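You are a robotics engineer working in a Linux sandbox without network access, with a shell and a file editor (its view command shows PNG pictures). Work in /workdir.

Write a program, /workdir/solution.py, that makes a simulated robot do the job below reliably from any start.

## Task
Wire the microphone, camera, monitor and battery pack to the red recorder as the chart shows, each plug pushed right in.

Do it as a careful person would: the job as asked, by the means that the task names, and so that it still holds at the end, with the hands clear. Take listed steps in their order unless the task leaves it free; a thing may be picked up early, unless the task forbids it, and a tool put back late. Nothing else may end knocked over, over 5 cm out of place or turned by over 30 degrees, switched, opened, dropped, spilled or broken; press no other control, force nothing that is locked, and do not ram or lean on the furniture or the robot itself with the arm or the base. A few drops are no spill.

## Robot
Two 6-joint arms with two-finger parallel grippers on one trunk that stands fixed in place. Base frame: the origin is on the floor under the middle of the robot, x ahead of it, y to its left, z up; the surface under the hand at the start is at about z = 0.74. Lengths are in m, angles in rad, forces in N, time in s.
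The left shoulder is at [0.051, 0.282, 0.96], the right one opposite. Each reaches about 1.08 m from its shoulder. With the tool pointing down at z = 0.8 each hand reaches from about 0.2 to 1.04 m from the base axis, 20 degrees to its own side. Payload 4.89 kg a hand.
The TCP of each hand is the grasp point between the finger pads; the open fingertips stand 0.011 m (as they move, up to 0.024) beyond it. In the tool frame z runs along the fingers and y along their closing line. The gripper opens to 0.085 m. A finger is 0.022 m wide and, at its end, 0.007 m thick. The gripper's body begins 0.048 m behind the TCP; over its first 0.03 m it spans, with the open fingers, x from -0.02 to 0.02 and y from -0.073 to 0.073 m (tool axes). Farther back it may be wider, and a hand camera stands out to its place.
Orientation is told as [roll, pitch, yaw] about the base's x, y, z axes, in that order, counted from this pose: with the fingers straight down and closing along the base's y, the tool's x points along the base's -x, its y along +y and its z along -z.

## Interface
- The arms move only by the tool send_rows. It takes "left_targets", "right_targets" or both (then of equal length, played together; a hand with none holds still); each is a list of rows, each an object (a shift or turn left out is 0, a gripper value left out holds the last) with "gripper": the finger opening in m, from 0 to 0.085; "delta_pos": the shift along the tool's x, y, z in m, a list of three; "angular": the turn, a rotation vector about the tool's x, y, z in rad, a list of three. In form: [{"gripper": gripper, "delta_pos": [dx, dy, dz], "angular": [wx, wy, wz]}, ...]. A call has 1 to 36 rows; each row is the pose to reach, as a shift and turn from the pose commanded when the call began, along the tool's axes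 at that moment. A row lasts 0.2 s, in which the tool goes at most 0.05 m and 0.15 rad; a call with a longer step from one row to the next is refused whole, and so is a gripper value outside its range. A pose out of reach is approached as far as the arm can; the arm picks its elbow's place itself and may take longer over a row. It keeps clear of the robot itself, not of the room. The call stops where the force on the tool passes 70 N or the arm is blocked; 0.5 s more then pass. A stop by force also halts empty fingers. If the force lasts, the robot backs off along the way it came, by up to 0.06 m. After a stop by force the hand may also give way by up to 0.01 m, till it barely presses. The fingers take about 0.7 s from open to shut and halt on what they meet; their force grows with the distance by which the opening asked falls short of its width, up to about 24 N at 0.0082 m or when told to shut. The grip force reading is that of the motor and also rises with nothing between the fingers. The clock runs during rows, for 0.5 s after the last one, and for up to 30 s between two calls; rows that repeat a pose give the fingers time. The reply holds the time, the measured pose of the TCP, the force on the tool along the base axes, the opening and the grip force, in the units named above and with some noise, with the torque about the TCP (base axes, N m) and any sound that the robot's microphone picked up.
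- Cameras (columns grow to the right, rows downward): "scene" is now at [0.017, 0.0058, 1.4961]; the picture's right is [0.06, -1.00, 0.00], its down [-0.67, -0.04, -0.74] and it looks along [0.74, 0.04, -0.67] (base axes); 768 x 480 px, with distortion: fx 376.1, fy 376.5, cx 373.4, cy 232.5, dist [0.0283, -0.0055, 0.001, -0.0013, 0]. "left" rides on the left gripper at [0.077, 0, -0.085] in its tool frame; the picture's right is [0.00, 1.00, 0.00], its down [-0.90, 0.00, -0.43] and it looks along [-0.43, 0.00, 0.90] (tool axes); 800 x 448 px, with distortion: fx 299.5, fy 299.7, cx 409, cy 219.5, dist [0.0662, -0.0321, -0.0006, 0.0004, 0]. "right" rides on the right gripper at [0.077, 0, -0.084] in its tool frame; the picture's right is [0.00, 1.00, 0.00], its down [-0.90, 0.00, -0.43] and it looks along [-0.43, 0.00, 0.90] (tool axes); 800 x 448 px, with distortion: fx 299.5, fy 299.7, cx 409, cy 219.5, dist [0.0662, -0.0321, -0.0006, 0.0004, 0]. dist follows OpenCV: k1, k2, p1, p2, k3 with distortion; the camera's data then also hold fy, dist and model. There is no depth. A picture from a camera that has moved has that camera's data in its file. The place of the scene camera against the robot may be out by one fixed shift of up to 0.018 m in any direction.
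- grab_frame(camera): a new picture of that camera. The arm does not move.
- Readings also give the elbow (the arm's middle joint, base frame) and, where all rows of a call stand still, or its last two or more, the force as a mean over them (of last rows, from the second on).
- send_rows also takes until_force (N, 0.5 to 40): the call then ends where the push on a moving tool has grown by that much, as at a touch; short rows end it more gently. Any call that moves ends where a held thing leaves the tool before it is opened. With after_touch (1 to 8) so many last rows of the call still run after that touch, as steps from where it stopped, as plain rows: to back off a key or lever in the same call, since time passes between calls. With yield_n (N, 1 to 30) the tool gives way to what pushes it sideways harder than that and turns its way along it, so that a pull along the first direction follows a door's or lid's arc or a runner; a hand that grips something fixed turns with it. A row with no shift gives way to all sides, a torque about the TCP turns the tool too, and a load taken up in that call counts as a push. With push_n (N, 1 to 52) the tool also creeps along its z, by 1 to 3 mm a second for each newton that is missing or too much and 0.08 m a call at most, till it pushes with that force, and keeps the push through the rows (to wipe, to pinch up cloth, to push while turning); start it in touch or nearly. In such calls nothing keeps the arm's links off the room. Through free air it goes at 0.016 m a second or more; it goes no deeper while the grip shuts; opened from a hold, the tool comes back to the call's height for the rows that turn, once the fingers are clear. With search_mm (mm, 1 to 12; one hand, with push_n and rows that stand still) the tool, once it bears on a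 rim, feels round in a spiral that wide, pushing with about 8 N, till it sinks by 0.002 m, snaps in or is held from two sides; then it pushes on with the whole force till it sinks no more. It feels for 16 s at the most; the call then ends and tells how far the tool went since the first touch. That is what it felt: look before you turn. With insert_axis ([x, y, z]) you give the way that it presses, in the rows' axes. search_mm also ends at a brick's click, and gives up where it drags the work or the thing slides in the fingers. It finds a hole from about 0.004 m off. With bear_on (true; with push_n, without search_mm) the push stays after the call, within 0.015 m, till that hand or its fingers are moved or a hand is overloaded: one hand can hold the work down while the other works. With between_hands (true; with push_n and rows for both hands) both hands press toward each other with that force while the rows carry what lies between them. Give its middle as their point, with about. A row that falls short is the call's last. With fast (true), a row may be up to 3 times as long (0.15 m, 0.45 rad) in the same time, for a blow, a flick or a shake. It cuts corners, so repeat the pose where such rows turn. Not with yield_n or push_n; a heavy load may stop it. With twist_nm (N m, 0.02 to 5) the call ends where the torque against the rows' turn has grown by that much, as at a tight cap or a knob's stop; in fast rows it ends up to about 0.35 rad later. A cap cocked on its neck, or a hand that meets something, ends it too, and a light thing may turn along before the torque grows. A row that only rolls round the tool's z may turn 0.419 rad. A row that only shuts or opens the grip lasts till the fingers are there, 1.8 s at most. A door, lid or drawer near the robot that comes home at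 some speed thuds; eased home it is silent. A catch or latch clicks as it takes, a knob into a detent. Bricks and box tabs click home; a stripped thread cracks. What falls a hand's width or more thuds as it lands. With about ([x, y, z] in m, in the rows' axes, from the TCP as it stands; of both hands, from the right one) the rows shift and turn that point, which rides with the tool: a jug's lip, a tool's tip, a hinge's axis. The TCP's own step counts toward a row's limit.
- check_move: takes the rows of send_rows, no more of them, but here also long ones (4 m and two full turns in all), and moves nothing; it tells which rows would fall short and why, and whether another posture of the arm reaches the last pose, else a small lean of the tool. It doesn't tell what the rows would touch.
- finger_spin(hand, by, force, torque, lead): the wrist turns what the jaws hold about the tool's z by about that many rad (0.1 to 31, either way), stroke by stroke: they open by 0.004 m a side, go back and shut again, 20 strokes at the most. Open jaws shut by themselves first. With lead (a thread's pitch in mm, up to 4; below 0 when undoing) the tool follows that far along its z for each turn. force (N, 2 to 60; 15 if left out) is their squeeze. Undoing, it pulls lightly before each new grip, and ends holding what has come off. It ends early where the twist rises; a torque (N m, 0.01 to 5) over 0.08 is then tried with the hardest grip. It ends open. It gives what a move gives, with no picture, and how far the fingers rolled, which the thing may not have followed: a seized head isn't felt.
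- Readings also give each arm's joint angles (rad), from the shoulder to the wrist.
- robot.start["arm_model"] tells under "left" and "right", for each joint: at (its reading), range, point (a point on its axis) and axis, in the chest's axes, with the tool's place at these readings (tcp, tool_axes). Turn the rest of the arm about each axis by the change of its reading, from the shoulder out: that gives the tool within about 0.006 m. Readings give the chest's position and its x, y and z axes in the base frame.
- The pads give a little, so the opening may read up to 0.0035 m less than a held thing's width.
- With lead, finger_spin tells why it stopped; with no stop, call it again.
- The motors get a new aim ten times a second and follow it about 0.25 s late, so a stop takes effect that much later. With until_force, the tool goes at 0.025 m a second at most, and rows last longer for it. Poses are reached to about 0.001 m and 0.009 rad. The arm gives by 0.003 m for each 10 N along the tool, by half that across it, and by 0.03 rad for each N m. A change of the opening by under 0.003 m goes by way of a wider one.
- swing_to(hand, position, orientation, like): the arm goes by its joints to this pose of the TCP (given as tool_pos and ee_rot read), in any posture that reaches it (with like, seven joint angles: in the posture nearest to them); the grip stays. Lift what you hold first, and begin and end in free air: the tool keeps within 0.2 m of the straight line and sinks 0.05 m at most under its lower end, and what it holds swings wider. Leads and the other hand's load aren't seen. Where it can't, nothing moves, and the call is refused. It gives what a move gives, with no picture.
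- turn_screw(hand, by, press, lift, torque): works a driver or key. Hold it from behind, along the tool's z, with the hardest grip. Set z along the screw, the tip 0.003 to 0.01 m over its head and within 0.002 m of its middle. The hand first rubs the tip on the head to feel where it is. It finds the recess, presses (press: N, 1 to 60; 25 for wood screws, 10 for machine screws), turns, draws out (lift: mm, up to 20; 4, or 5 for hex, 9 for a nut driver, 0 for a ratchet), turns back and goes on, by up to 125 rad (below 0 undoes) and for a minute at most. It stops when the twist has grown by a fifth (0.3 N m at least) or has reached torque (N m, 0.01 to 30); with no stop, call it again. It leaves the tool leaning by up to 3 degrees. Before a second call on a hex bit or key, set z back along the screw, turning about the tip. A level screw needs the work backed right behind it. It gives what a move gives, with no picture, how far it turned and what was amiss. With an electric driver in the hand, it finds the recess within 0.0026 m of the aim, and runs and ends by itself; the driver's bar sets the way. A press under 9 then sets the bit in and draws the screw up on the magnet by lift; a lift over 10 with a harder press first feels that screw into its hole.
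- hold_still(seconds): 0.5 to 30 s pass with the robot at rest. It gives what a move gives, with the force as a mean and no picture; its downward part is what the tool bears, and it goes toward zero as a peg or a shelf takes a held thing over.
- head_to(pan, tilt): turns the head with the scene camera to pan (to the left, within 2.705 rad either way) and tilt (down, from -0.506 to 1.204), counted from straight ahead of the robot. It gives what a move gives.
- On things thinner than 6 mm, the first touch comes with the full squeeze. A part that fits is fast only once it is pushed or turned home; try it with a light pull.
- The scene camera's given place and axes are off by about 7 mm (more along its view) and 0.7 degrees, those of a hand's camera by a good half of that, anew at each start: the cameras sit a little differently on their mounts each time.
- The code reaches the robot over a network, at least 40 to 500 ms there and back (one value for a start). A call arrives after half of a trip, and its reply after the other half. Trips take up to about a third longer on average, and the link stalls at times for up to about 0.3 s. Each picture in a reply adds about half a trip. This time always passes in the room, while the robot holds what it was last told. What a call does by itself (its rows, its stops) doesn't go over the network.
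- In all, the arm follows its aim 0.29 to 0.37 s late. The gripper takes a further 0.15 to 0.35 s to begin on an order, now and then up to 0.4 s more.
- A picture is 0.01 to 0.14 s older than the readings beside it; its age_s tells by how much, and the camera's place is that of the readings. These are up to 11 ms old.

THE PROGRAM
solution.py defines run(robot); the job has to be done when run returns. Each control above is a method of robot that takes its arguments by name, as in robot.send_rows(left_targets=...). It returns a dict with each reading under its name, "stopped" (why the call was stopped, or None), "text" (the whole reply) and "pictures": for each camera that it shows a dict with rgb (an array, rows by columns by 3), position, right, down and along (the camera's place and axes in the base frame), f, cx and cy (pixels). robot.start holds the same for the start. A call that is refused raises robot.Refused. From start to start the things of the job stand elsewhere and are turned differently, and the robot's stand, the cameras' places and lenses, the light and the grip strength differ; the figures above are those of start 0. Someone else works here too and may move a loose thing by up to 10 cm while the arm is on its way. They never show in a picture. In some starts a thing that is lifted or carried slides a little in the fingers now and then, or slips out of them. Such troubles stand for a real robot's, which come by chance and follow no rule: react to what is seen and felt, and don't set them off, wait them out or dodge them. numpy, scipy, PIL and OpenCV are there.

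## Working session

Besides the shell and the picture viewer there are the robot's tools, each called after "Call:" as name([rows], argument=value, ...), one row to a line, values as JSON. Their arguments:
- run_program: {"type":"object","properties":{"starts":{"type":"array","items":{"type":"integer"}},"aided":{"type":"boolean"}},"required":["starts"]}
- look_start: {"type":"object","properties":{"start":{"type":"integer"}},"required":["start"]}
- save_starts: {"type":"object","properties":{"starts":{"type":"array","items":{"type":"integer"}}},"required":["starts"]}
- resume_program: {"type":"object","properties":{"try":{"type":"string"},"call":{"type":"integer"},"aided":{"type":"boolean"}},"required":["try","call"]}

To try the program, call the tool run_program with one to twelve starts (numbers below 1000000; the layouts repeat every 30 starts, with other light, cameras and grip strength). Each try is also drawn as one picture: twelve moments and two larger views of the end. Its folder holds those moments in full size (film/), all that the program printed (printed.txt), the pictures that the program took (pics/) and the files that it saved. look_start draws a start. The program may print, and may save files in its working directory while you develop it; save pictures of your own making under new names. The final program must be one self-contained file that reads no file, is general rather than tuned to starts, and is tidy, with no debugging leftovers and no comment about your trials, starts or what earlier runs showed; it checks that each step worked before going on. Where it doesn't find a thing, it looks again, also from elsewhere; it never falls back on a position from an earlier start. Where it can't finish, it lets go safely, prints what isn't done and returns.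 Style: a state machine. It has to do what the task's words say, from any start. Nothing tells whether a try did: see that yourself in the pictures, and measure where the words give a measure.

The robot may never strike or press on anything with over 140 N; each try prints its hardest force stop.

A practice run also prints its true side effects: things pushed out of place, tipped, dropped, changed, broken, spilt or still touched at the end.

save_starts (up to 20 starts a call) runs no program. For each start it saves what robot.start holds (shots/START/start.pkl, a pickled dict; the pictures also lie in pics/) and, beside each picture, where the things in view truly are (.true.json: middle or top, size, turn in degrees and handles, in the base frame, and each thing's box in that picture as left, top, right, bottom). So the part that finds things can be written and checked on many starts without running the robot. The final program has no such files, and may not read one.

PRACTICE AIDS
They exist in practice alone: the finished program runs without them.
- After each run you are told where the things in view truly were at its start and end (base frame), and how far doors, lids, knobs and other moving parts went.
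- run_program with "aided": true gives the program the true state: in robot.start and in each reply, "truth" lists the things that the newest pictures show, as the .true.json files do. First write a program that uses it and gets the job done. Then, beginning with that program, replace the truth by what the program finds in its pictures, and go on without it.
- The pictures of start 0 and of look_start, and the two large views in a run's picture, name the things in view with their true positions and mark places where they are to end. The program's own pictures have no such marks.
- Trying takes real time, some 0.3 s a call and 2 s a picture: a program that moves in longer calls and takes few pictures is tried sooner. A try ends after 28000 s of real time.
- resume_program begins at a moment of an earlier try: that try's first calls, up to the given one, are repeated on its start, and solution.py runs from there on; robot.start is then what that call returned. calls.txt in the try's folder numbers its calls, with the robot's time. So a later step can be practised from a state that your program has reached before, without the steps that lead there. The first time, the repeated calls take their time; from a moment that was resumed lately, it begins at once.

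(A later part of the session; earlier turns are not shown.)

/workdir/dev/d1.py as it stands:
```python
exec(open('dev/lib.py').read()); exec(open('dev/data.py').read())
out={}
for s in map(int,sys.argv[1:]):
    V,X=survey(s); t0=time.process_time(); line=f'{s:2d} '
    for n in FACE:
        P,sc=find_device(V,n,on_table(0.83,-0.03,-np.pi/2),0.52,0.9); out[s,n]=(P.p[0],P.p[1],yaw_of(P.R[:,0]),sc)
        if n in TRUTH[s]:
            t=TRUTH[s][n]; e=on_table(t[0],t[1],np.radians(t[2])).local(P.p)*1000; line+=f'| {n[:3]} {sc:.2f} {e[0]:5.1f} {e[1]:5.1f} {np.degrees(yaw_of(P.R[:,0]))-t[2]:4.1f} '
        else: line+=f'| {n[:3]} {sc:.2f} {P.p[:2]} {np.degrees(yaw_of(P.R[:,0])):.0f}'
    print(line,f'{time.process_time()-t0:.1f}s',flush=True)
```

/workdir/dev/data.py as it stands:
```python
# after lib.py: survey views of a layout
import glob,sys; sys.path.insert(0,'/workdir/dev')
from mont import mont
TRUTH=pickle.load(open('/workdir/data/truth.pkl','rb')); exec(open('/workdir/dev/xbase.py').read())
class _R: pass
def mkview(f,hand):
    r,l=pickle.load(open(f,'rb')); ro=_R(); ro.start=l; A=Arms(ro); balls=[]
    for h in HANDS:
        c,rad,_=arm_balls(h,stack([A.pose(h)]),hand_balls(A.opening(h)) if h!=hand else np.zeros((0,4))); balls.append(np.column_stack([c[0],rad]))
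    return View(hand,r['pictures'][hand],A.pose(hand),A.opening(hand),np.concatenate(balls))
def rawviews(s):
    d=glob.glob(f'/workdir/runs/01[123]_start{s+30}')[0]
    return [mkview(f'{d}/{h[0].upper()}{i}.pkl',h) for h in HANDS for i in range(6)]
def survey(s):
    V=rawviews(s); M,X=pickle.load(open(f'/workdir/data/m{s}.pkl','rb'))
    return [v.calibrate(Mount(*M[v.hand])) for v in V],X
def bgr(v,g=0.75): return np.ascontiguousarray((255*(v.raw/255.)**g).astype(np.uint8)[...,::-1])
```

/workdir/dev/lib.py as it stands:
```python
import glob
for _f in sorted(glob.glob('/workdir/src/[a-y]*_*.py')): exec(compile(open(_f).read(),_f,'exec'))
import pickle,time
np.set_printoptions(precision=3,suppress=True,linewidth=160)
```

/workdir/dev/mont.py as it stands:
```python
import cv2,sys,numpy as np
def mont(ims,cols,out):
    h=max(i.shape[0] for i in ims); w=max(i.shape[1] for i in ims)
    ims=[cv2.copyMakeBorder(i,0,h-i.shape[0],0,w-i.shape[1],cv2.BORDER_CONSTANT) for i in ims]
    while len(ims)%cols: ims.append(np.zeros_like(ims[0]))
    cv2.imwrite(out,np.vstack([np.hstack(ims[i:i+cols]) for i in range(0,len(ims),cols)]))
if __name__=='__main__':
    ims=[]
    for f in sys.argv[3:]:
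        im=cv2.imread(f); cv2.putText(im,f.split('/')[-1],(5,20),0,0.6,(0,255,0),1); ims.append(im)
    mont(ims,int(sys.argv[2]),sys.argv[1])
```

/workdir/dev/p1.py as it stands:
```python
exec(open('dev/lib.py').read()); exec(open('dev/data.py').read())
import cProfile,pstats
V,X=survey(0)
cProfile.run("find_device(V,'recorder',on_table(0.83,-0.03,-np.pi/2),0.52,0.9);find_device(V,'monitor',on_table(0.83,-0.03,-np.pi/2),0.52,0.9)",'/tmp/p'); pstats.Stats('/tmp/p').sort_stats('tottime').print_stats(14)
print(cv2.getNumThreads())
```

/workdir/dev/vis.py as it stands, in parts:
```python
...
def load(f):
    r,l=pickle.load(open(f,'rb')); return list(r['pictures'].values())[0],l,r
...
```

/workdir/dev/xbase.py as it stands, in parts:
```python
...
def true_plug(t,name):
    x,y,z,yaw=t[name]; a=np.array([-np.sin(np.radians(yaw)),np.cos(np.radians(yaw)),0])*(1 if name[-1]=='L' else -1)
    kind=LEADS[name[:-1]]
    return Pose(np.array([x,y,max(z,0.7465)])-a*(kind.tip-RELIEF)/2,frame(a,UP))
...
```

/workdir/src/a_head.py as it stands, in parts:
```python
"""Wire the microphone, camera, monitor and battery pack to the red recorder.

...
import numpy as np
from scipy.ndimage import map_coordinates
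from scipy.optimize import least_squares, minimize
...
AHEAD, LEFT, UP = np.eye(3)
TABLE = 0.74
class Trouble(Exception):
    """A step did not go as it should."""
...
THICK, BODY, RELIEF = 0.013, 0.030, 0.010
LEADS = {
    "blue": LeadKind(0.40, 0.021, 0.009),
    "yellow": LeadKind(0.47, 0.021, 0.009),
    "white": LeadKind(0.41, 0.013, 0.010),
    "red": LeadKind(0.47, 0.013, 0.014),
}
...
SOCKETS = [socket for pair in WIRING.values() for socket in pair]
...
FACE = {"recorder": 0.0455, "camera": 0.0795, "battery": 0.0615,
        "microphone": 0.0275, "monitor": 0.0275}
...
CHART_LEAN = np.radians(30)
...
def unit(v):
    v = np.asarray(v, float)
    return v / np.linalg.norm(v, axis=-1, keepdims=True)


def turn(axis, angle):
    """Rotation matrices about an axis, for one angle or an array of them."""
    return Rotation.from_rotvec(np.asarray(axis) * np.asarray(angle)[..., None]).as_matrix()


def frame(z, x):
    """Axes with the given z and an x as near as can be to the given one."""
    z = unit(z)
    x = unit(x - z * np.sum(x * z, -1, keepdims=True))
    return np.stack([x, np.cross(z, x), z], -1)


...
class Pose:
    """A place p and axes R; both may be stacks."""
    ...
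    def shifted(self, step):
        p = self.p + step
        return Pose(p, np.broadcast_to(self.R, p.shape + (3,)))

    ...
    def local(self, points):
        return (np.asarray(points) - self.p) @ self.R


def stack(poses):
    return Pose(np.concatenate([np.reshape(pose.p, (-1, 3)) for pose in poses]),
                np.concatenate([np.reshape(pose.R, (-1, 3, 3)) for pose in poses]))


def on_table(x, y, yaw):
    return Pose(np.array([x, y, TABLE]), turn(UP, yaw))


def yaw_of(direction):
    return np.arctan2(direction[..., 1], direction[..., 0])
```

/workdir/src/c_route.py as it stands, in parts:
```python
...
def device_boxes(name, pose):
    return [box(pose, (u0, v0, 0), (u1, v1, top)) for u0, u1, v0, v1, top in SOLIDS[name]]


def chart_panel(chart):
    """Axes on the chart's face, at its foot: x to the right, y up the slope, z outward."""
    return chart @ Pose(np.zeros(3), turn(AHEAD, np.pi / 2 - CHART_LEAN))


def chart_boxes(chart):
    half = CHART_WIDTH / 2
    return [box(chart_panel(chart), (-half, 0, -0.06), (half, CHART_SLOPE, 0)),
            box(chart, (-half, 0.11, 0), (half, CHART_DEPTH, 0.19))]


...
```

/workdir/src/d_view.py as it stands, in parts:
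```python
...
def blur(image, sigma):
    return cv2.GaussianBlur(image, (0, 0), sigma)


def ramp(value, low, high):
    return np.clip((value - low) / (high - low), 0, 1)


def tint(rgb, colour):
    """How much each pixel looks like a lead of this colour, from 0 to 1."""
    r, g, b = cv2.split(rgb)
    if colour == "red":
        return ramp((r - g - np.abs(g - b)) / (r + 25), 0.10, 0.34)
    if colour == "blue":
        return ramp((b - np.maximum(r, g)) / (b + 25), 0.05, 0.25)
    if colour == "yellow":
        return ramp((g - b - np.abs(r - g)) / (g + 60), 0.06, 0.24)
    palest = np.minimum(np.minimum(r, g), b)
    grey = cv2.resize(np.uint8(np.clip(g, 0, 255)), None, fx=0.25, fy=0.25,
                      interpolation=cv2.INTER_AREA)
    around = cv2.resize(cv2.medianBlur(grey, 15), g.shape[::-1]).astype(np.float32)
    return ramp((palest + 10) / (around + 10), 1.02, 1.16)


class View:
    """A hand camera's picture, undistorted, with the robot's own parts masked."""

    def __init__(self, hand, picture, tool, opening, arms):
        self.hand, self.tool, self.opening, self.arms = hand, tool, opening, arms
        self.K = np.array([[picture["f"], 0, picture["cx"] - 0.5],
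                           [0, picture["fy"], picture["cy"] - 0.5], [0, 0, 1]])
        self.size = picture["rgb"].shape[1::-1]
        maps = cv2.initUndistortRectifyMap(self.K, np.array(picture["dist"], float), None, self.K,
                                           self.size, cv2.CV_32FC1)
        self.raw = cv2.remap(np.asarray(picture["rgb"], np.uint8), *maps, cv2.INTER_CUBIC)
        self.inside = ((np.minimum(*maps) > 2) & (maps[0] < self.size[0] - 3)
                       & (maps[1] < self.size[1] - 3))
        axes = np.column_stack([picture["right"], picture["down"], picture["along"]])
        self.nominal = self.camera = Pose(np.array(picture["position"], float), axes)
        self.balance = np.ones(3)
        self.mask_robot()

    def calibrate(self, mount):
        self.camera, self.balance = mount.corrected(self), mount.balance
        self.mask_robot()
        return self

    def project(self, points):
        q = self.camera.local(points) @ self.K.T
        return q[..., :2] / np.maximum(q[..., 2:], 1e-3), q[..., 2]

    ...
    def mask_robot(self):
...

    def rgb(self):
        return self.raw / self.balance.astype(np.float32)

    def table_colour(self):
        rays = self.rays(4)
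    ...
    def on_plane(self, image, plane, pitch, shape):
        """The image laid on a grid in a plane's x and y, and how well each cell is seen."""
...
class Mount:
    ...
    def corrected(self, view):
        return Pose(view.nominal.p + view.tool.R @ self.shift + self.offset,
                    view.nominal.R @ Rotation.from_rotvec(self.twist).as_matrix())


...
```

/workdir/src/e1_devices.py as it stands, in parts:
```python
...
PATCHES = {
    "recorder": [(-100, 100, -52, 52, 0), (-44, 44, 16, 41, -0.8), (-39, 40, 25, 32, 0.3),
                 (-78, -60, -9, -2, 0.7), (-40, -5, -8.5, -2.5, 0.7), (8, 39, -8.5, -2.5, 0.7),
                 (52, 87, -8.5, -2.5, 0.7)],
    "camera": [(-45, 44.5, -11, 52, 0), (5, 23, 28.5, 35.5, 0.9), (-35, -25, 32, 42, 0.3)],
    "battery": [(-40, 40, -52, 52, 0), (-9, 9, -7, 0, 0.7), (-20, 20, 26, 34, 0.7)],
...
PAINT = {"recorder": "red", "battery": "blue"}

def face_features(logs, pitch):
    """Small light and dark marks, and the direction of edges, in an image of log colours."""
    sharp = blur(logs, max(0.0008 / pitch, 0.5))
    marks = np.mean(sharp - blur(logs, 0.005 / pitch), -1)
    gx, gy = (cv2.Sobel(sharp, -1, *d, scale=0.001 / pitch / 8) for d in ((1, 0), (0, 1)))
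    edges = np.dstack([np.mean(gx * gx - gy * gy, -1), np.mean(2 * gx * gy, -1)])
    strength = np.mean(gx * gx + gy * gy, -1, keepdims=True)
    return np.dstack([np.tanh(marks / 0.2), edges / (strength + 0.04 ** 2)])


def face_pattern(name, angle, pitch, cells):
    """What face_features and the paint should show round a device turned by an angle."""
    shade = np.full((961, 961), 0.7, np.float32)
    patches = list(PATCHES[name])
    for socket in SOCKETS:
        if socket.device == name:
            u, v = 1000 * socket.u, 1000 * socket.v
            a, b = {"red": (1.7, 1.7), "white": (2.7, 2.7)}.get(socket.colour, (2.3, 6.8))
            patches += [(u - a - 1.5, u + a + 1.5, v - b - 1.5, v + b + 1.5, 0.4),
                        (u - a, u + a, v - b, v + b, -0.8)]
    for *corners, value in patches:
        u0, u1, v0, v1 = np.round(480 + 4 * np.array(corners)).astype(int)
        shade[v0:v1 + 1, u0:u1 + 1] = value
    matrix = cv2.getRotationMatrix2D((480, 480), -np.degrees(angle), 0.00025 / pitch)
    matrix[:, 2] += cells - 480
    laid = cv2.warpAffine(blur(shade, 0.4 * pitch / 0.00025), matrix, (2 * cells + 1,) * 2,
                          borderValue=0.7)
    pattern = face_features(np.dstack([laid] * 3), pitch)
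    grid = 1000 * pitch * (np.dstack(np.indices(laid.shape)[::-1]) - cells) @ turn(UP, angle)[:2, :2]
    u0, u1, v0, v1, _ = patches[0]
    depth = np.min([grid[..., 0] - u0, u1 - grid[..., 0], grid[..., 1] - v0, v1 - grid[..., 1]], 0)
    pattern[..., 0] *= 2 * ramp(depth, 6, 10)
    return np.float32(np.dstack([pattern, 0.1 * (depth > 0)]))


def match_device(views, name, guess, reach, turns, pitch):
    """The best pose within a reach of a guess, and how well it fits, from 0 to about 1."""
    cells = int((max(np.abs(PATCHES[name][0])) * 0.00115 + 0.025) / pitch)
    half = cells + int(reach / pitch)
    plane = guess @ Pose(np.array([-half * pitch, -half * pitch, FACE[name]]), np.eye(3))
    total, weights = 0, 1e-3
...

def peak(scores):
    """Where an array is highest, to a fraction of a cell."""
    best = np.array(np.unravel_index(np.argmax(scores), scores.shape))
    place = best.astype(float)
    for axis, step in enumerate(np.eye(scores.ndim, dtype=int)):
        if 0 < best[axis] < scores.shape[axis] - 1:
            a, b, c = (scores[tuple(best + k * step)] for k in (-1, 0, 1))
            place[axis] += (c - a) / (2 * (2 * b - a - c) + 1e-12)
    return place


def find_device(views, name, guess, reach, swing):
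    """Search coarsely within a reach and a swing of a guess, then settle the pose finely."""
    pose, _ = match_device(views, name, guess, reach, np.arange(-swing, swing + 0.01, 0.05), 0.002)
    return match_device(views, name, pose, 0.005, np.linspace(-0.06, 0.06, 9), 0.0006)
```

```bash
cd /workdir; python3 - <<'E'
s=open('src/e1_devices.py').read()
a=s.index('def face_features'); b=s.index('def peak(')
new='''def face_features(logs, pitch):
    """Small light and dark marks, and the direction of edges, in layers of log colour."""
    grey = sum(logs) / len(logs)
    sharp = max(0.0008 / pitch, 0.5)
    marks = np.tanh((blur(grey, sharp) - blur(grey, 0.005 / pitch)) / 0.2)
    xx = yy = xy = 0
    for layer in logs:
        gx, gy = (cv2.Sobel(blur(layer, sharp), -1, *d, scale=0.001 / pitch / 8)
                  for d in ((1, 0), (0, 1)))
        xx, yy, xy = xx + gx * gx, yy + gy * gy, xy + gx * gy
    strength = xx + yy + len(logs) * 0.04 ** 2
    return [marks, (xx - yy) / strength, 2 * xy / strength]


def face_drawing(name, pitch, cells):
    """A device's face on a grid round its middle, and how far inside it each cell lies."""
    patches = list(PATCHES[name])
    for socket in SOCKETS:
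        if socket.device == name:
            u, v = 1000 * socket.u, 1000 * socket.v
            a, b = {"red": (1.7, 1.7), "white": (2.7, 2.7)}.get(socket.colour, (2.3, 6.8))
            patches += [(u - a - 1.5, u + a + 1.5, v - b - 1.5, v + b + 1.5, 0.4),
                        (u - a, u + a, v - b, v + b, -0.8)]
    v, u = 1000 * pitch * (np.indices((2 * cells + 1,) * 2) - cells)
    depths = [np.min([u - u0, u1 - u, v - v0, v1 - v], 0) for u0, u1, v0, v1, _ in patches]
    shade = np.full(u.shape, 0.7)
    for depth, patch in zip(depths, patches):
        shade += (patch[-1] - shade) * ramp(depth, -600 * pitch, 600 * pitch)
    return np.float32(np.dstack([shade, depths[0]]))


def face_pattern(drawing, angle, pitch):
    """The features and the paint that a face shows when it is turned by an angle."""
    size = drawing.shape[:2]
    matrix = cv2.getRotationMatrix2D((size[0] // 2,) * 2, -np.degrees(angle), 1)
    shade, depth = cv2.split(cv2.warpAffine(drawing, matrix, size, flags=cv2.INTER_CUBIC,
                                            borderMode=cv2.BORDER_REPLICATE))
    marks, *edges = face_features([shade], pitch)
    pattern = np.float32([2 * marks * ramp(depth, 6, 10), *edges, 0.1 * (depth > 0)])
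    return pattern / np.sum(pattern ** 2)


def match_device(views, name, guess, reach, turns, pitch):
    """The best pose within a reach (u, v) of a guess, and how well it fits, from 0 to about 1."""
    cells = int((np.abs(PATCHES[name][0]).max() * 0.00115 + 0.025) / pitch)
    steps = np.int32(np.array(reach) / pitch)
    shape = [fft.next_fast_len(int(2 * (n + cells) + 1), real=True) for n in steps]
    plane = guess @ Pose(np.r_[-pitch * (steps + cells), FACE[name]], np.eye(3))
    total, weights = 0, 1e-3
    for view in views:
        laid, weight = view.on_plane(view.rgb, plane, pitch, shape)
        weight = cv2.erode(weight, np.ones((int(0.004 / pitch) * 2 + 1,) * 2))
        if weight.any():
            paint = tint(laid, PAINT[name]) if name in PAINT else ramp(-laid[..., 1], -110, -70)
            features = np.float32([*face_features(cv2.split(np.log(laid + 8)), pitch), paint])
            total, weights = total + weight * features, weights + weight
    if not np.ndim(total):
        return guess, 0.0
    seen, drawing, scores = fft.rfft2(total / weights), face_drawing(name, pitch, cells), []
    for angle in turns:
        pattern = fft.rfft2(face_pattern(drawing, angle, pitch), shape[::-1])
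        match = fft.irfft2(np.sum(seen * pattern.conj(), 0), shape[::-1])
        scores.append(match[:2 * steps[1] + 1, :2 * steps[0] + 1])
    k, j, i = peak(np.array(scores))
    step = Pose(np.r_[pitch * ([i, j] - steps), 0], turn(UP, np.interp(k, range(len(turns)), turns)))
    return guess @ step, float(np.max(scores))


'''
s=s[:a]+new+s[b:]
s=s.replace('pose, 0.005, np','pose, (0.005, 0.005), np')
open('src/e1_devices.py','w').write(s)
s=open('src/a_head.py').read()
s=s.replace('from scipy.ndimage','from scipy import fft\nfrom scipy.ndimage')
open('src/a_head.py','w').write(s)
s=open('src/d_view.py').read()
s=s.replace('''        self.balance = np.ones(3)
        self.mask_robot()
''','''        self.rgb = np.float32(self.raw)
        self.mask_robot()
''').replace('''        self.camera, self.balance = mount.corrected(self), mount.balance
''','''        self.camera, self.rgb = mount.corrected(self), self.raw / np.float32(mount.balance)
''').replace('''    def rgb(self):
        return self.raw / self.balance.astype(np.float32)

''','')
open('src/d_view.py','w').write(s)
E
sed -i 's/,0.52,0.9)/,(0.55,0.2),0.9)/g' dev/d1.py dev/p1.py; python3 dev/p1.py | tail -22|cut -c1-150; (python3 dev/d1.py `seq 0 14` >/tmp/a & python3 dev/d1.py `seq 15 29` >/tmp/b; wait; cat /tmp/a /tmp/b)
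```

```text
   Ordered by: internal time
   List reduced from 135 to 14 due to restriction <14>

   ncalls  tottime  percall  cumtime  percall filename:lineno(function)
       96    1.296    0.013    1.296    0.013 {built-in method scipy.fft._pocketfft.pypocketfft.r2c}
       96    0.860    0.009    0.860    0.009 {warpPerspective}
      736    0.786    0.001    0.786    0.001 {GaussianBlur}
      138    0.526    0.004    1.586    0.011 /workdir/src/e1_devices.py:17(face_features)
        4    0.525    0.131    6.579    1.645 /workdir/src/e1_devices.py:59(match_device)
       48    0.455    0.009    1.349    0.028 /workdir/src/d_view.py:85(on_plane)
       92    0.338    0.004    0.338    0.004 {built-in method scipy.fft._pocketfft.pypocketfft.c2r}
      278    0.289    0.001    0.289    0.001 {method 'reduce' of 'numpy.ufunc' objects}
       92    0.245    0.003    0.245    0.003 {warpAffine}
      460    0.201    0.000    0.201    0.000 {Sobel}
      162    0.197    0.001    0.197    0.001 {split}
       92    0.117    0.001    0.117    0.001 {method 'conj' of 'numpy.ndarray' objects}
       92    0.106    0.001    0.786    0.009 /workdir/src/e1_devices.py:48(face_pattern)
        4    0.074    0.018    0.214    0.054 /workdir/src/e1_devices.py:31(face_drawing)


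2
 0 | rec 0.58   0.6  -1.0  0.4 | cam 0.63   1.0  -0.5  0.0 | bat 0.66   0.5  -0.2 -0.0 | mic 0.92   0.4  -1.5  0.2 | mon 0.90  -0.0  -0.2  0.3  12.7s
 1 | rec 0.54  -1.7  -0.4  0.2 | cam 0.58  -1.2  -0.2  1.1 | bat 0.59  -1.2   0.8  0.1 | mic 0.88  -1.0   0.3 -0.9 | mon 0.85  -1.0   0.2  0.9  13.1s
 2 | rec 0.42   0.3  -1.4  0.6 | cam 0.50   0.4  -0.2  0.5 | bat 0.60   0.2  -0.7 -0.4 | mic 0.87   0.5  -0.8 -0.3 | mon 0.98 [ 0.894 -0.514] -117 11.9s
 3 | rec 0.46  -0.5  -0.4  0.1 | cam 0.51  -1.2  -0.4  0.1 | bat 0.61  -0.4  -1.1 -0.7 | mic 0.84  -0.2  -0.4 -0.2 | mon 0.94 [ 0.867 -0.509] -99 11.8s
 4 | rec 0.60   0.8   0.2 -0.3 | cam 0.56  -1.0  -0.0 -0.3 | bat 0.60   1.6   0.2  0.4 | mic 0.89  -0.1  -0.0  0.2 | mon 0.91   2.0   0.6  0.5  11.6s
 5 | rec 0.54  -0.3   0.5  0.2 | cam 0.59  -0.0   1.2  0.6 | bat 0.61   0.0   0.9 -0.0 | mic 0.87  -0.2   0.5 -0.2 | mon 0.91   0.6   0.9 -0.4  12.2s
 6 | rec 0.45   1.2  -0.8 -0.4 | cam 0.64   0.2   0.3 -0.1 | bat 0.64   1.8  -0.8 -0.0 | mic 0.85   0.7  -0.0 -0.1 | mon 0.94 [ 0.865 -0.496] -90 11.9s
 7 | rec 0.50   0.1  -0.6 -0.3 | cam 0.67   0.5  -0.4  0.5 | bat 0.68   0.4  -0.3 -0.6 | mic 0.75   1.0  -0.6 -0.5 | mon 0.93 [ 0.977 -0.507] -100 11.1s
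 8 | rec 0.50  -1.1  -1.0 -0.1 | cam 0.61  -0.9  -0.5 -0.2 | bat 0.64  -1.2  -1.2 -0.2 | mic 0.82  -0.9  -0.7 -0.2 | mon 0.99 [ 0.839 -0.518] -98 11.3s
 9 | rec 0.58  -0.0  -0.0  0.1 | cam 0.65   0.3  -0.1 -0.3 | bat 0.59   0.1  -0.2  0.4 | mic 0.98  -0.5  -0.9 -0.0 | mon 0.89   0.0  -1.1  0.3  10.7s
10 | rec 0.57   0.3   0.2 -0.1 | cam 0.56  -0.7   1.0  0.8 | bat 0.60   0.6  -0.2 -0.4 | mic 0.95  -0.0   0.8  0.8 | mon 0.89   0.1   0.4  0.1  11.3s
11 | rec 0.56   1.0  -0.3 -0.3 | cam 0.67   0.3  -0.5  0.3 | bat 0.65   0.4   0.4 -0.1 | mic 0.89   0.9  -0.3  0.2 | mon 0.99 [ 0.943 -0.432] -90 11.0s
12 | rec 0.55  -1.0  -0.1  0.2 | cam 0.60  -0.9  -0.4  0.1 | bat 0.57  -0.8  -0.7 -0.1 | mic 0.90  -0.6  -0.1 -0.1 | mon 0.87  -0.6  -1.4  0.6  11.3s
13 | rec 0.53  -0.3   0.0  0.5 | cam 0.66   0.9  -0.2  0.7 | bat 0.63   0.1   0.1 -0.4 | mic 0.90   0.0  -0.5  1.0 | mon 0.96  -0.5   0.3  0.2  11.6s
14 | rec 0.43   0.2  -1.4  0.2 | cam 0.49   0.8  -0.6 -0.5 | bat 0.61  -0.3  -0.2  0.1 | mic 0.86   0.5  -1.3 -0.8 | mon 0.91  -0.7  -1.3  0.7  11.2s
15 | rec 0.52   0.4   0.2  0.1 | cam 0.54   0.8   0.7  0.8 | bat 0.60  -1.5  -0.1  0.0 | mic 0.94   1.7  -0.2 -0.2 | mon 0.86  -0.2  -0.2  0.4  12.6s
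16 | rec 0.58   0.3  -0.1  0.3 | cam 0.64  -0.7   0.9 -0.1 | bat 0.63   0.1   0.1  0.3 | mic 0.93  -0.7   1.1 -0.3 | mon 0.93   0.2  -0.6  0.1  13.0s
17 | rec 0.52  -1.4   0.9 -0.1 | cam 0.64  -0.5   1.0  0.6 | bat 0.65  -1.4  -0.0 -0.1 | mic 0.90   0.3   1.1 -0.4 | mon 0.89  -1.8   0.6 -0.2  12.3s
18 | rec 0.55  -1.2  -0.2  0.3 | cam 0.55  -1.1  -0.9  0.5 | bat 0.59   0.2  -0.3  0.1 | mic 0.88  -0.8   0.4 -0.2 | mon 0.86  -0.3  -0.9  0.4  11.9s
19 | rec 0.52  -0.2  -0.8  0.3 | cam 0.59  -0.5  -0.9  1.1 | bat 0.63  -0.8  -1.2  0.5 | mic 0.84  -0.6  -0.6 -0.0 | mon 0.96  -0.1  -1.2  0.7  11.8s
20 | rec 0.59  -0.7  -0.4  0.4 | cam 0.66  -0.5  -0.3  0.8 | bat 0.65  -1.1  -0.1  0.4 | mic 0.97  -1.3  -0.1 -0.4 | mon 0.89  -1.0  -1.1  0.1  11.8s
21 | rec 0.56  -1.2   0.4  0.1 | cam 0.53   0.2   1.0  0.4 | bat 0.59  -1.1   1.1 -0.1 | mic 0.95  -2.3   0.9  0.2 | mon 0.93  -1.5   0.1  0.7  11.5s
22 | rec 0.53   0.1  -0.3  0.0 | cam 0.53   0.7  -0.4  0.7 | bat 0.63   0.1   0.7 -0.3 | mic 0.84   0.4   0.3  0.4 | mon 0.86   0.2   0.8  0.5  11.1s
23 | rec 0.54   1.0   0.3  0.3 | cam 0.65   0.4   0.6  0.9 | bat 0.60  -1.0   1.0  0.3 | mic 0.80   0.1   0.7  0.0 | mon 0.88  -0.8   0.9  1.2  11.2s
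24 | rec 0.41  -0.7   0.1  0.0 | cam 0.54   0.5  -0.2  0.9 | bat 0.69  -1.0   0.0 -0.3 | mic 0.82   0.3   0.1 -0.3 | mon 0.74 [ 0.917 -0.512] -104 10.9s
25 | rec 0.39  -0.3  -1.1  0.3 | cam 0.62  -0.7  -1.2  0.8 | bat 0.62  -0.2  -0.8 -0.3 | mic 0.85  -0.9  -0.7  0.3 | mon 0.96 [ 0.908 -0.506] -80 11.2s
26 | rec 0.60  -1.3  -1.3  0.1 | cam 0.75  -1.8  -0.2  0.9 | bat 0.60  -0.5  -0.5  0.1 | mic 0.89  -1.0  -0.7  0.2 | mon 1.02  -1.0  -0.9 -0.1  11.1s
27 | rec 0.60   0.8  -0.7  0.1 | cam 0.58  -0.6  -1.0  0.7 | bat 0.65   1.4  -0.9 -0.1 | mic 0.93   0.0  -1.2  0.1 | mon 0.91   0.7  -1.1  0.8  11.4s
28 | rec 0.53  -0.2  -0.6  0.0 | cam 0.61  -0.2  -0.3  1.0 | bat 0.61  -0.8  -0.6 -0.1 | mic 0.94  -0.5  -0.4  0.6 | mon 0.85  -1.2  -0.4 -0.0  11.1s
29 | rec 0.54  -0.3  -0.9 -0.0 | cam 0.65  -0.3  -0.5  1.0 | bat 0.64   0.0  -0.2 -0.2 | mic 0.97   0.6  -0.7 -0.5 | mon 0.87  -0.4  -0.5 -0.5  11.2s
```

```bash
cd /workdir; cat > dev/v3.py <<'E'
exec(open('dev/lib.py').read()); exec(open('dev/data.py').read())
ims=[]
for s in map(int,sys.argv[1:]):
    V,X=survey(s)
    for side,ks in (('L',(0,1,2,3,4)),('R',(6,7,8,9,10))):
        P=true_plug(TRUTH[s],'white'+side)
        for k in ks:
            v=V[k]; uv,d=v.project(P.p); r=0.06*300/d
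            M=np.array([[r/140,0,uv[0]-r],[0,r/140,uv[1]-r]])
            ims.append(cv2.warpAffine(bgr(v),M,(280,280),flags=cv2.INTER_CUBIC|cv2.WARP_INVERSE_MAP))
mont(ims,5,'view/a.png')
E
python3 dev/v3.py 3 18; ls runs | head -40; ls runs/00[5-9]*/ | head -60
```

```text
002_start1
004_start0
005_start11
006_start0
006_start11
006_start20
006_start22
006_start3
006_start8
007_start3
008_start20
009_start2
010_start2
011_start30
011_start31
011_start32
011_start33
011_start34
011_start35
011_start36
011_start37
011_start38
011_start39
011_start40
011_start41
012_start42
012_start43
012_start44
012_start45
012_start46
012_start47
012_start48
012_start49
012_start50
013_start51
013_start52
013_start53
013_start54
013_start55
013_start56
runs/005_start11/:
c1.pkl
calls.txt
film
film.png
g1.pkl
g2.pkl
g3.pkl
g4.pkl
pics
printed.txt
s0.pkl
solution.py

runs/006_start0/:
L0.pkl
L1.pkl
L2.pkl
L3.pkl
L4.pkl
L5.pkl
R0.pkl
R1.pkl
R2.pkl
R3.pkl
R4.pkl
R5.pkl
S.pkl
calls.txt
film
film.png
pics
printed.txt
solution.py

runs/006_start11/:
L0.pkl
L1.pkl
L2.pkl
L3.pkl
L4.pkl
L5.pkl
R0.pkl
R1.pkl
R2.pkl
R3.pkl
R4.pkl
R5.pkl
S.pkl
calls.txt
film
film.png
pics
printed.txt
solution.py

runs/006_start20/:
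L0.pkl
L1.pkl
L2.pkl
```

View /workdir/view/a.png

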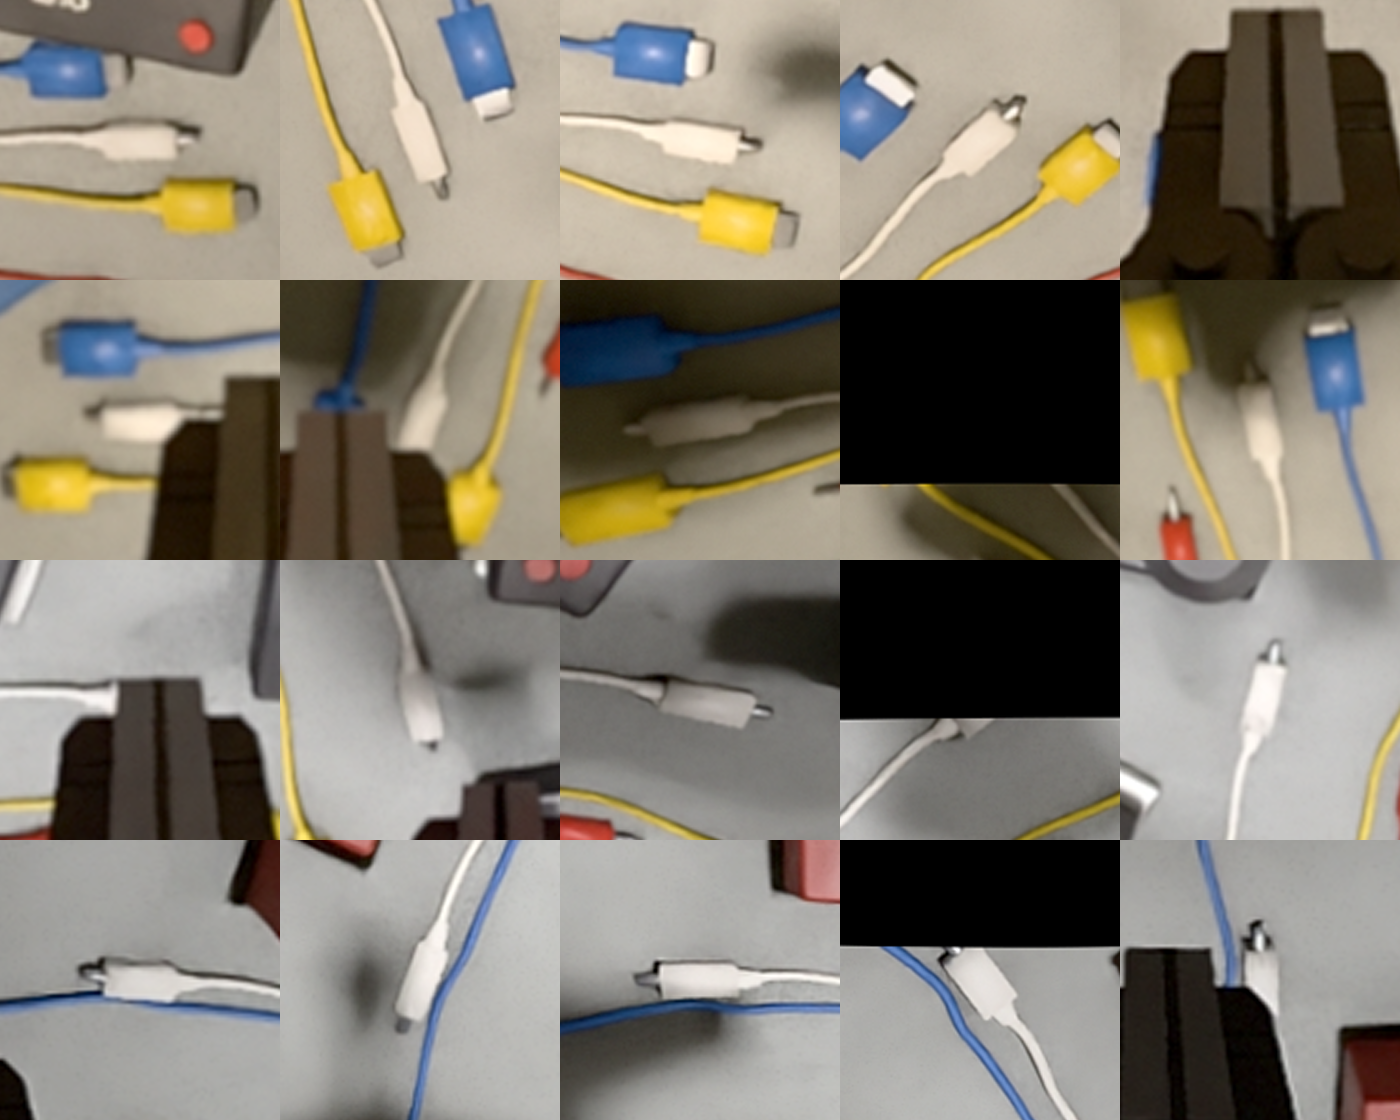

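```bash
cd /workdir; python3 - <<'E'
s=open('src/d_view.py').read()
a=s.index('def tint(rgb'); b=s.index('class View:')
s=s[:a]+'''def tint(rgb, colour):
    """A measure that is higher on a thing of this colour than round it, by about 1."""
    r, g, b = cv2.split(rgb)
    if colour == "red":
        return (r - g - np.abs(g - b)) / (r + 25) / 0.45
    if colour == "blue":
        return (b - np.maximum(r, g)) / (b + 25) / 0.33
    if colour == "yellow":
        return (g - b - np.abs(r - g)) / (g + 60) / 0.33
    return np.log(np.minimum(np.minimum(r, g), b) + 10) / 0.2


'''+s[b:]
open('src/d_view.py','w').write(s)
s=open('src/e1_devices.py').read()
s=s.replace('''            paint = tint(laid, PAINT[name]) if name in PAINT else ramp(-laid[..., 1], -110, -70)
''','''            paint = (ramp(tint(laid, PAINT[name]), 0.2, 0.75) if name in PAINT
                     else ramp(-laid[..., 1], -110, -70))
''')
open('src/e1_devices.py','w').write(s)
E
cat > src/e2_room.py <<'E'
# ------------------------------------------------------- the chart and the room

def find_chart(views, features, recorder):
    """The middle of the chart's foot, from the print on its leaning face."""
    offset = features - recorder.p
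    x, y, z = features[(offset[:, 2] > 0.04) & (offset[:, 0] > 0.15)
                       & (np.abs(offset[:, 1]) < 0.26)].T
    if len(x) < 30:
        raise Trouble("the chart was not seen")
    foot = x - (z - TABLE) * np.tan(CHART_LEAN)
    middle, slope = least_squares(lambda c: c[0] + c[1] * y - foot, [np.median(foot), 0],
                                  loss="cauchy", f_scale=0.002).x
    chart = on_table(middle, 0, -np.pi / 2 - np.arctan(slope))
    # The lowest row of the print is the yellow lead; its two plugs give the place sideways.
    row = chart_panel(chart) @ Pose(np.array([-0.3, 0.096, 0]), np.eye(3))
    profile = 0
    for view in views:
        laid, weight = view.on_plane(view.rgb, row, 0.001, (600, 16))
        profile += np.sum((tint(laid, "yellow") > 0.7) * (weight > 0), 0)
    drawn = np.repeat([-0.3, 0.7, 0.15, 0.7, -0.3], [3, 24, 105, 24, 4])
    return chart.shifted(chart.R[:, 0] * (0.001 * np.argmax(np.correlate(profile, drawn)) - 0.206))


@dataclass
class Room:
    """Where the solid things stand."""
    chart: Pose
    devices: dict

    def solids(self):
        """Boxes by name; the walls and the neighbouring work are placed by the chart."""
        bench = on_table(*self.chart.p[:2], 0)
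        boxes = {name: device_boxes(name, pose) for name, pose in self.devices.items()}
        boxes["chart"] = chart_boxes(self.chart)
        boxes["walls"] = [box(bench, (0.19, -1, -1), (1, 1, 1)), box(bench, (-1, -1, -1), (1, -0.565, 1))]
        boxes["neighbours"] = [box(bench, (-0.05, 0.46, 0), (1, 1, 0.27)),
                               box(bench, (-0.36, 0.46, 0), (1, 1, 0.04))]
        boxes["table"] = [box(bench, (-0.37, -1, -0.1), (1, 1, 0))]
        return boxes

    def boxes(self, without=()):
        return [solid for name, solids in self.solids().items() if name not in without
                for solid in solids]

    def mouth(self, socket):
        """The middle of a socket's opening, with the device's axes."""
        return self.devices[socket.device] @ Pose(
            np.array([socket.u, socket.v, FACE[socket.device]]), np.eye(3))

    def seated(self, socket):
        """The pose of a plug that is pushed right into a socket."""
        mouth = self.mouth(socket)
        return Pose(mouth.p + BODY / 2 * UP, frame(-UP, mouth.R[:, 0]))


E
cat > src/e3_leads.py <<'E'
# ------------------------------------------------------------ finding the leads

# Things against which a lead of a colour cannot be told apart.
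CAMOUFLAGE = {"red": ("recorder", "chart", "neighbours"), "blue": ("battery", "chart", "neighbours"),
              "yellow": ("chart", "neighbours"), "white": ("chart", "neighbours")}
VOXEL = 0.003


def ray_lengths(origin, rays, solids):
    """How far each ray goes before it meets one of the boxes."""
    lengths = np.full(rays.shape[:-1], 9.0)
    for pose, half in solids:
        start, inverse = pose.local(origin), 1 / (rays @ pose.R + 1e-9)
        middle, spread = -start * inverse, half * np.abs(inverse)
        enter, leave = (middle - spread).max(-1), (middle + spread).min(-1)
        lengths = np.where((enter < leave) & (enter > 0), np.minimum(lengths, enter), lengths)
    return lengths


class Sight:
    """What one view tells about the leads of one colour."""

    def __init__(self, view, room, colour):
        self.view = view
        self.tint = tint(view.rgb, colour)
        rays = view.rays(4)
        lengths = {name: ray_lengths(view.camera.p, rays, solids)
                   for name, solids in room.solids().items()}
        free = np.minimum.reduce(list(lengths.values()))
        for name in CAMOUFLAGE[colour]:
            free[(lengths[name] <= free) & (free < 9)] = 0
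        depth = cv2.erode(np.float32(free * (rays @ view.camera.R[:, 2])), np.ones((2, 2)))
        self.depth = cv2.resize(depth, view.size, interpolation=cv2.INTER_NEAREST) * view.clear
        self.share = self.tint
        if colour == "white":
            brightest = np.uint8(np.clip(cv2.resize(view.rgb.max(-1), depth.shape[::-1]), 0, 255))
            around = np.float32(cv2.resize(cv2.medianBlur(brightest, 15), view.size))
            self.share = self.tint - np.log(around + 10) / 0.2 + 0.25
        self.share = ramp(self.share, 0.2, 0.75)

    def sample(self, image, points):
        """An image's values at points in space, and whether the points are in sight."""
        pixels, depth = self.view.project(points)
        pixels = np.float32(pixels).reshape(-1, points.shape[-2], 2)
        values = cv2.remap(image, pixels, None, cv2.INTER_LINEAR).reshape(depth.shape)
        free = cv2.remap(self.depth, pixels, None, cv2.INTER_NEAREST).reshape(depth.shape)
        return values, (depth > 0.03) & (depth < free + 0.01)


def lead_volume(sights, low, high):
    """A grid of places, and how well the views agree that a lead is at each of them."""
    axes = [np.arange(a, b, VOXEL, dtype=np.float32) for a, b in zip(low, high)]
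    grid = np.stack(np.meshgrid(*axes, indexing="ij"), -1).transpose(2, 0, 1, 3)
    votes, voters = np.zeros((2, *grid.shape[:-1]), np.float32)
    for sight in sights:
        for layer, places in enumerate(grid):
            share, seen = sight.sample(sight.share, places)
            votes[layer] += share * seen
            voters[layer] += seen
    return grid, votes / np.maximum(voters, np.minimum(len(sights), 3))


def outline(kind, plugs, eye):
    """Points on the outlines of plugs as seen from an eye, outward directions, and lengths."""
    view = unit((plugs.inverse() @ Pose(eye, np.eye(3))).p)[:, None, :]
    rounding = 0.004
    body = np.array([THICK / 2 - rounding, kind.width / 2 - rounding, BODY / 2])
    steps = {0: (-1, 1), 1: (-1, 0, 1) if kind.flat else (-1, 1), 2: (-0.84, -0.42, 0, 0.42, 0.84)}
    edges = [(axis, side, step, 1) for axis in range(3) for side in (-1, 1) for step in steps[axis]]
    edges += [(2, side, step, 0) for side in (-1, 1) for step in (-1.25, -1.55, -1.85)]
    axis, side, step, on_body = np.array(edges).T[..., None]
    along = np.eye(3)[np.int32(axis[:, 0])]
    normal = side * np.cross(view, along)
    share = np.linalg.norm(normal, axis=-1, keepdims=True) + 1e-9
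    normal = normal / share
    points = along * step * body + (1 - along) * np.tanh(30 * normal) * body * on_body
    points += normal * [1, 1, 0] * np.where(on_body, rounding, 0.003)
    turned = np.swapaxes(plugs.R, 1, 2)
    return plugs.p[:, None] + points @ turned, normal @ turned, share[..., 0]


def outline_fit(sights, kind, plugs, reach):
    """How well the plugs' outlines show in the views (0 to 1), and in how many views."""
    total = weights = views = 0
    for sight in sights:
        points, normals, lengths = outline(kind, plugs, sight.view.camera.p)
        inner, inner_seen = sight.sample(sight.tint, points - reach * normals)
        outer, outer_seen = sight.sample(sight.tint, points + reach * normals)
        seen = lengths * inner_seen * outer_seen / lengths.sum(1, keepdims=True)
        nearness = 1 / np.linalg.norm(plugs.p - sight.view.camera.p, axis=1)
        total = total + nearness * np.sum(seen * np.tanh(inner - outer), 1)
        weights = weights + nearness * (0.7 * seen.sum(1) + 0.3 * (seen.sum(1) > 0))
        views = views + seen.sum(1)
    return total / (weights + 1), views


def lowest_point(kind, plugs):
    return plugs.p[..., 2] - np.abs(plugs.R[..., 2, :]) @ [THICK / 2, kind.width / 2, BODY / 2]


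def improve(score, poses, spread, rounds=10):
    """The best pose near the given ones, by drawing ever closer round the best so far.

    The spread is in the poses' own axes: three shifts and three turns.
    """
    rng = np.random.default_rng(0)
    for size in np.geomspace(1, 0.1, rounds):
        best = poses[np.argsort(-score(poses, size))[:8]]
        steps = size * np.array(spread) * rng.standard_normal((160, 6)) * (rng.random((160, 6)) < 0.6)
        steps = Pose(steps[:, :3], Rotation.from_rotvec(steps[:, 3:]).as_matrix())
        poses = stack([best, best[np.arange(160) % len(best.p)] @ steps])
    return poses[np.argmax(score(poses, size))]


def settle_plug(sights, kind, guesses):
    """Fit a loose plug to the views; it most likely lies flat on the table."""
    def score(plugs, size):
        height = lowest_point(kind, plugs) - TABLE
        tilt = np.hypot(plugs.R[:, 2, 2], plugs.R[:, 2, 1] * plugs.R[:, 2, 0])
        return (outline_fit(sights, kind, plugs, 0.0012 + 0.002 * size)[0]
                - 0.03 * np.tanh(tilt / 0.15) - 0.03 * np.tanh(height / 0.003) * (height > 0)
                + 30 * np.minimum(height, 0))

    plug = improve(score, guesses, (0.003, 0.003, 0.003, 0.15, 0.15, 0.3 * kind.flat), 12)
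    fit, views = outline_fit(sights, kind, stack([plug]), 0.0018)
    return plug, fit[0], views[0]


def find_lead(views, room, colour, low, high):
    """Places on a lead's cable, and its plugs with their fits, the clearest first."""
    kind, sights = LEADS[colour], [Sight(view, room, colour) for view in views]
    grid, agreement = lead_volume(sights, low, high)
    along_cable = gaussian_filter(agreement, 0.6)
    cable = grid[(along_cable > 0.35) & (along_cable == maximum_filter(along_cable, (9, 1, 1)))]
    bulk, plugs = gaussian_filter(agreement ** 2, 1.4), []
    yaw, pitch, roll, dx, dy = np.array(list(itertools.product(
        np.radians(range(0, 360, 15)), (-0.5, 0, 0.5), (0, np.pi / 2)[:1 + kind.flat],
        (-0.004, 0, 0.004), (0,)))).T
    R = turn(UP, yaw) @ turn(LEFT, pitch) @ frame(AHEAD, UP) @ turn(UP, roll)
    for _ in range(8):
        place = grid[np.unravel_index(np.argmax(bulk), bulk.shape)]
        if bulk.max() < 0.12:
            break
        near = [sight for sight in sights if sight.sample(sight.tint, place[None])[1][0]]
        plugs.append(settle_plug(near, kind, Pose(place + dx[:, None] * R[..., 2], R)) + (bulk.max(),))
        bulk[np.linalg.norm(grid - place, axis=-1) < 0.022] = 0
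    return cable.astype(float), sorted(plugs, key=lambda found: -found[1])


E
sed -i 's/from scipy.ndimage import map_coordinates/from scipy.ndimage import gaussian_filter, maximum_filter/' src/a_head.py
cat > dev/d2.py <<'E'
exec(open('dev/lib.py').read()); exec(open('dev/data.py').read())
for s in map(int,sys.argv[1:]):
    V,X=survey(s)
    D={n:find_device(V,n,on_table(0.83,-0.03,-np.pi/2),(0.55,0.2),0.9)[0] for n in FACE}
    c=find_chart(V,X,D['recorder']); print(s,c.p[:2],np.degrees(yaw_of(c.R[:,0])).round(1),TRUTH[s]['chart'],flush=True)
    pickle.dump(((c.p,c.R),{n:(P.p,P.R) for n,P in D.items()}),open(f'data/room{s}.pkl','wb'))
E
cat >> dev/data.py <<'E'
def room_of(s):
    c,D=pickle.load(open(f'/workdir/data/room{s}.pkl','rb')); return Room(Pose(*c),{n:Pose(*P) for n,P in D.items()})
E
(python3 dev/d2.py `seq 0 14` >/tmp/a & python3 dev/d2.py `seq 15 29` >/tmp/b; wait; cat /tmp/a /tmp/b)
cat > dev/d3.py <<'E'
exec(open('dev/lib.py').read()); exec(open('dev/data.py').read())
for s in map(int,sys.argv[1:]):
    V,X=survey(s); room=room_of(s); c=room.chart.p
    for col in LEADS:
        t0=time.process_time()
        cable,plugs=find_lead(V,room,col,c+[-0.38,-0.5,0.002],c+[0.12,0.46,0.1]); line=f'{s:2d} {col:6s} {len(cable):4d} '
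        T=[true_plug(TRUTH[s],col+e) for e in 'LR' if col+e in TRUTH[s]]
        for P,fit,nv,bulk in plugs[:4]:
            t=min(T,key=lambda t:np.linalg.norm(t.p-P.p)); e=t.local(P.p)*1000; z=t.R.T@P.R[:,2]
            line+=f'| {fit:.2f} {nv:.1f} {bulk:.2f} '+(f'{e[0]:.1f} {e[1]:.1f} {e[2]:.1f} p{np.degrees(np.arcsin(z[0])):.0f} y{np.degrees(np.arctan2(z[1],z[2])):.0f} r{np.degrees(np.arcsin(P.R[2,1])):.0f} ' if np.linalg.norm(e)<15 else 'X ')
        print(line,f'{time.process_time()-t0:.1f}s',flush=True)
E
python3 dev/d3.py 0 3
```

```text
0 [ 0.94  -0.004] -91.7 (0.9394, -0.004, -91.8)
1 [ 0.948 -0.025] -90.5 (0.9473, -0.025, -90.5)
2 [ 0.945 -0.115] -90.0 (0.9458, -0.115, -89.8)
3 [ 0.945 -0.109] -90.4 (0.9445, -0.109, -90.3)
4 [ 0.996 -0.016] -90.2 (0.9966, -0.016, -89.9)
5 [ 0.937 -0.008] -90.0 (0.9375, -0.008, -89.9)
6 [ 0.942 -0.11 ] -89.2 (0.9418, -0.109, -89.2)
7 [ 1.048 -0.095] -89.9 (1.049, -0.094, -90.4)
8 [ 1.046 -0.065] -89.8 (1.0458, -0.065, -90.0)
9 [ 0.935 -0.005] -89.8 (0.9357, -0.005, -89.8)
10 [0.949 0.002] -90.7 (0.9493, 0.002, -90.7)
11 [ 1.049 -0.081] -89.4 (1.05, -0.081, -89.3)
12 [ 0.946 -0.015] -90.1 (0.9456, -0.015, -90.1)
13 [ 1.044 -0.053] -89.9 (1.0458, -0.015, -89.9)
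14 [ 0.945 -0.115] -90.1 (0.9448, -0.115, -90.0)
15 [ 0.942 -0.011] -89.4 (0.9413, -0.011, -89.3)
16 [ 0.947 -0.015] -90.3 (0.9466, -0.015, -90.2)
17 [ 0.995 -0.065] -89.8 (0.995, -0.065, -89.8)
18 [0.939 0.002] -91.1 (0.9387, 0.003, -91.1)
19 [ 0.947 -0.065] -90.4 (0.9469, -0.065, -90.3)
20 [0.944 0.002] -92.1 (0.9444, 0.003, -92.2)
21 [ 0.946 -0.014] -90.0 (0.9463, -0.014, -90.0)
22 [ 0.986 -0.01 ] -90.3 (0.9861, -0.01, -90.3)
23 [ 0.986 -0.054] -89.7 (0.9853, -0.054, -89.4)
24 [ 0.996 -0.1  ] -89.8 (0.997, -0.1, -89.8)
25 [ 0.997 -0.115] -89.9 (0.9967, -0.115, -89.8)
26 [ 1.045 -0.077] -90.1 (1.0437, -0.015, -90.1)
27 [ 0.947 -0.015] -90.3 (0.9458, -0.015, -90.3)
28 [ 0.945 -0.015] -89.8 (0.9441, -0.015, -89.9)
29 [ 0.946 -0.037] -90.2 (0.9459, -0.037, -90.1)
 0 blue    973 | 0.57 7.2 0.99 0.5 -0.2 -0.2 p1 y0 r-0 | 0.57 5.5 0.99 0.2 -1.3 -1.2 p1 y-0 r0 | 0.56 7.2 0.84 3.6 0.7 -0.9 p15 y2 r0 | 0.56 5.0 0.72 4.0 -1.6 -1.7 p17 y-2 r-0  8.8s
 0 yellow 1871 | 0.62 7.0 1.00 0.1 -1.5 -0.8 p0 y1 r0 | 0.62 7.0 0.89 1.0 -1.8 -1.1 p-1 y1 r1 | 0.60 6.9 0.82 0.5 0.0 -0.2 p1 y0 r1 | 0.60 6.9 1.00 0.4 0.0 -0.2 p1 y0 r-1  7.2s
 0 white  18944 | 0.84 7.0 0.88 2.0 0.1 -0.5 p0 y-2 r-0 | 0.83 6.9 0.72 3.3 0.4 -1.1 p-11 y-6 r3 | 0.74 6.9 0.87 0.7 -0.8 -0.6 p-1 y0 r-0 | 0.51 2.9 0.69 X  5.8s
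 0 red    2490 | 0.59 6.9 0.84 0.2 0.1 -0.1 p1 y-2 r-0 | 0.59 6.9 0.96 0.2 0.1 -0.3 p1 y-2 r-0 | 0.59 6.9 0.96 0.1 -1.2 -0.5 p0 y2 r-0 | 0.59 6.9 0.83 0.1 -1.5 -0.6 p0 y1 r-0  7.7s
 3 blue   1187 | 0.61 6.0 0.99 0.1 -0.2 0.3 p0 y-0 r0 | 0.60 3.9 0.99 0.1 0.1 -0.6 p0 y0 r-0 | 0.60 3.9 0.54 0.1 0.1 -0.6 p0 y0 r-0 | 0.59 3.9 0.78 2.1 0.6 -1.1 p7 y2 r-2  7.4s
 3 yellow 1894 | 0.60 7.0 0.98 0.2 -0.3 0.3 p-0 y2 r-1 | 0.54 4.8 1.00 0.1 0.6 0.5 p0 y0 r-0 | 0.50 7.0 0.80 5.1 -2.6 1.5 p-22 y9 r-0 | 0.50 7.0 0.76 0.1 -0.3 0.9 p-0 y-179 r-0  7.6s
 3 white  18595 | 0.79 7.0 0.89 0.4 0.7 0.1 p1 y2 r0 | 0.47 2.7 0.71 X | 0.46 2.5 0.87 X | 0.39 2.0 0.95 X  8.4s
 3 red    1966 | 0.55 6.9 0.95 0.1 -0.1 -0.1 p0 y-1 r0 | 0.51 4.9 0.96 0.0 -0.4 0.5 p0 y3 r-0 | 0.48 7.0 0.74 6.3 2.2 -1.7 p24 y9 r7 | 0.46 5.5 0.54 0.5 -0.6 -4.0 p1 y3 r0  8.1s
```

```bash
cd /workdir; cat > dev/v4.py <<'E'
exec(open('dev/lib.py').read()); exec(open('dev/data.py').read())
ims=[]
for s in map(int,sys.argv[2:]):
    V,X=survey(s); room=room_of(s)
    for k in (0,2,6,8):
        S=Sight(V[k],room,sys.argv[1]); im=(bgr(V[k])*0.6).astype(np.uint8); im[...,1]=np.maximum(im[...,1],255*S.share*(S.depth>0)); im[S.depth==0,2]=120
        ims.append(im[:330])
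mont(ims,2,'view/a.png')
E
python3 dev/v4.py white 3 0
```

```text
(no output)
```

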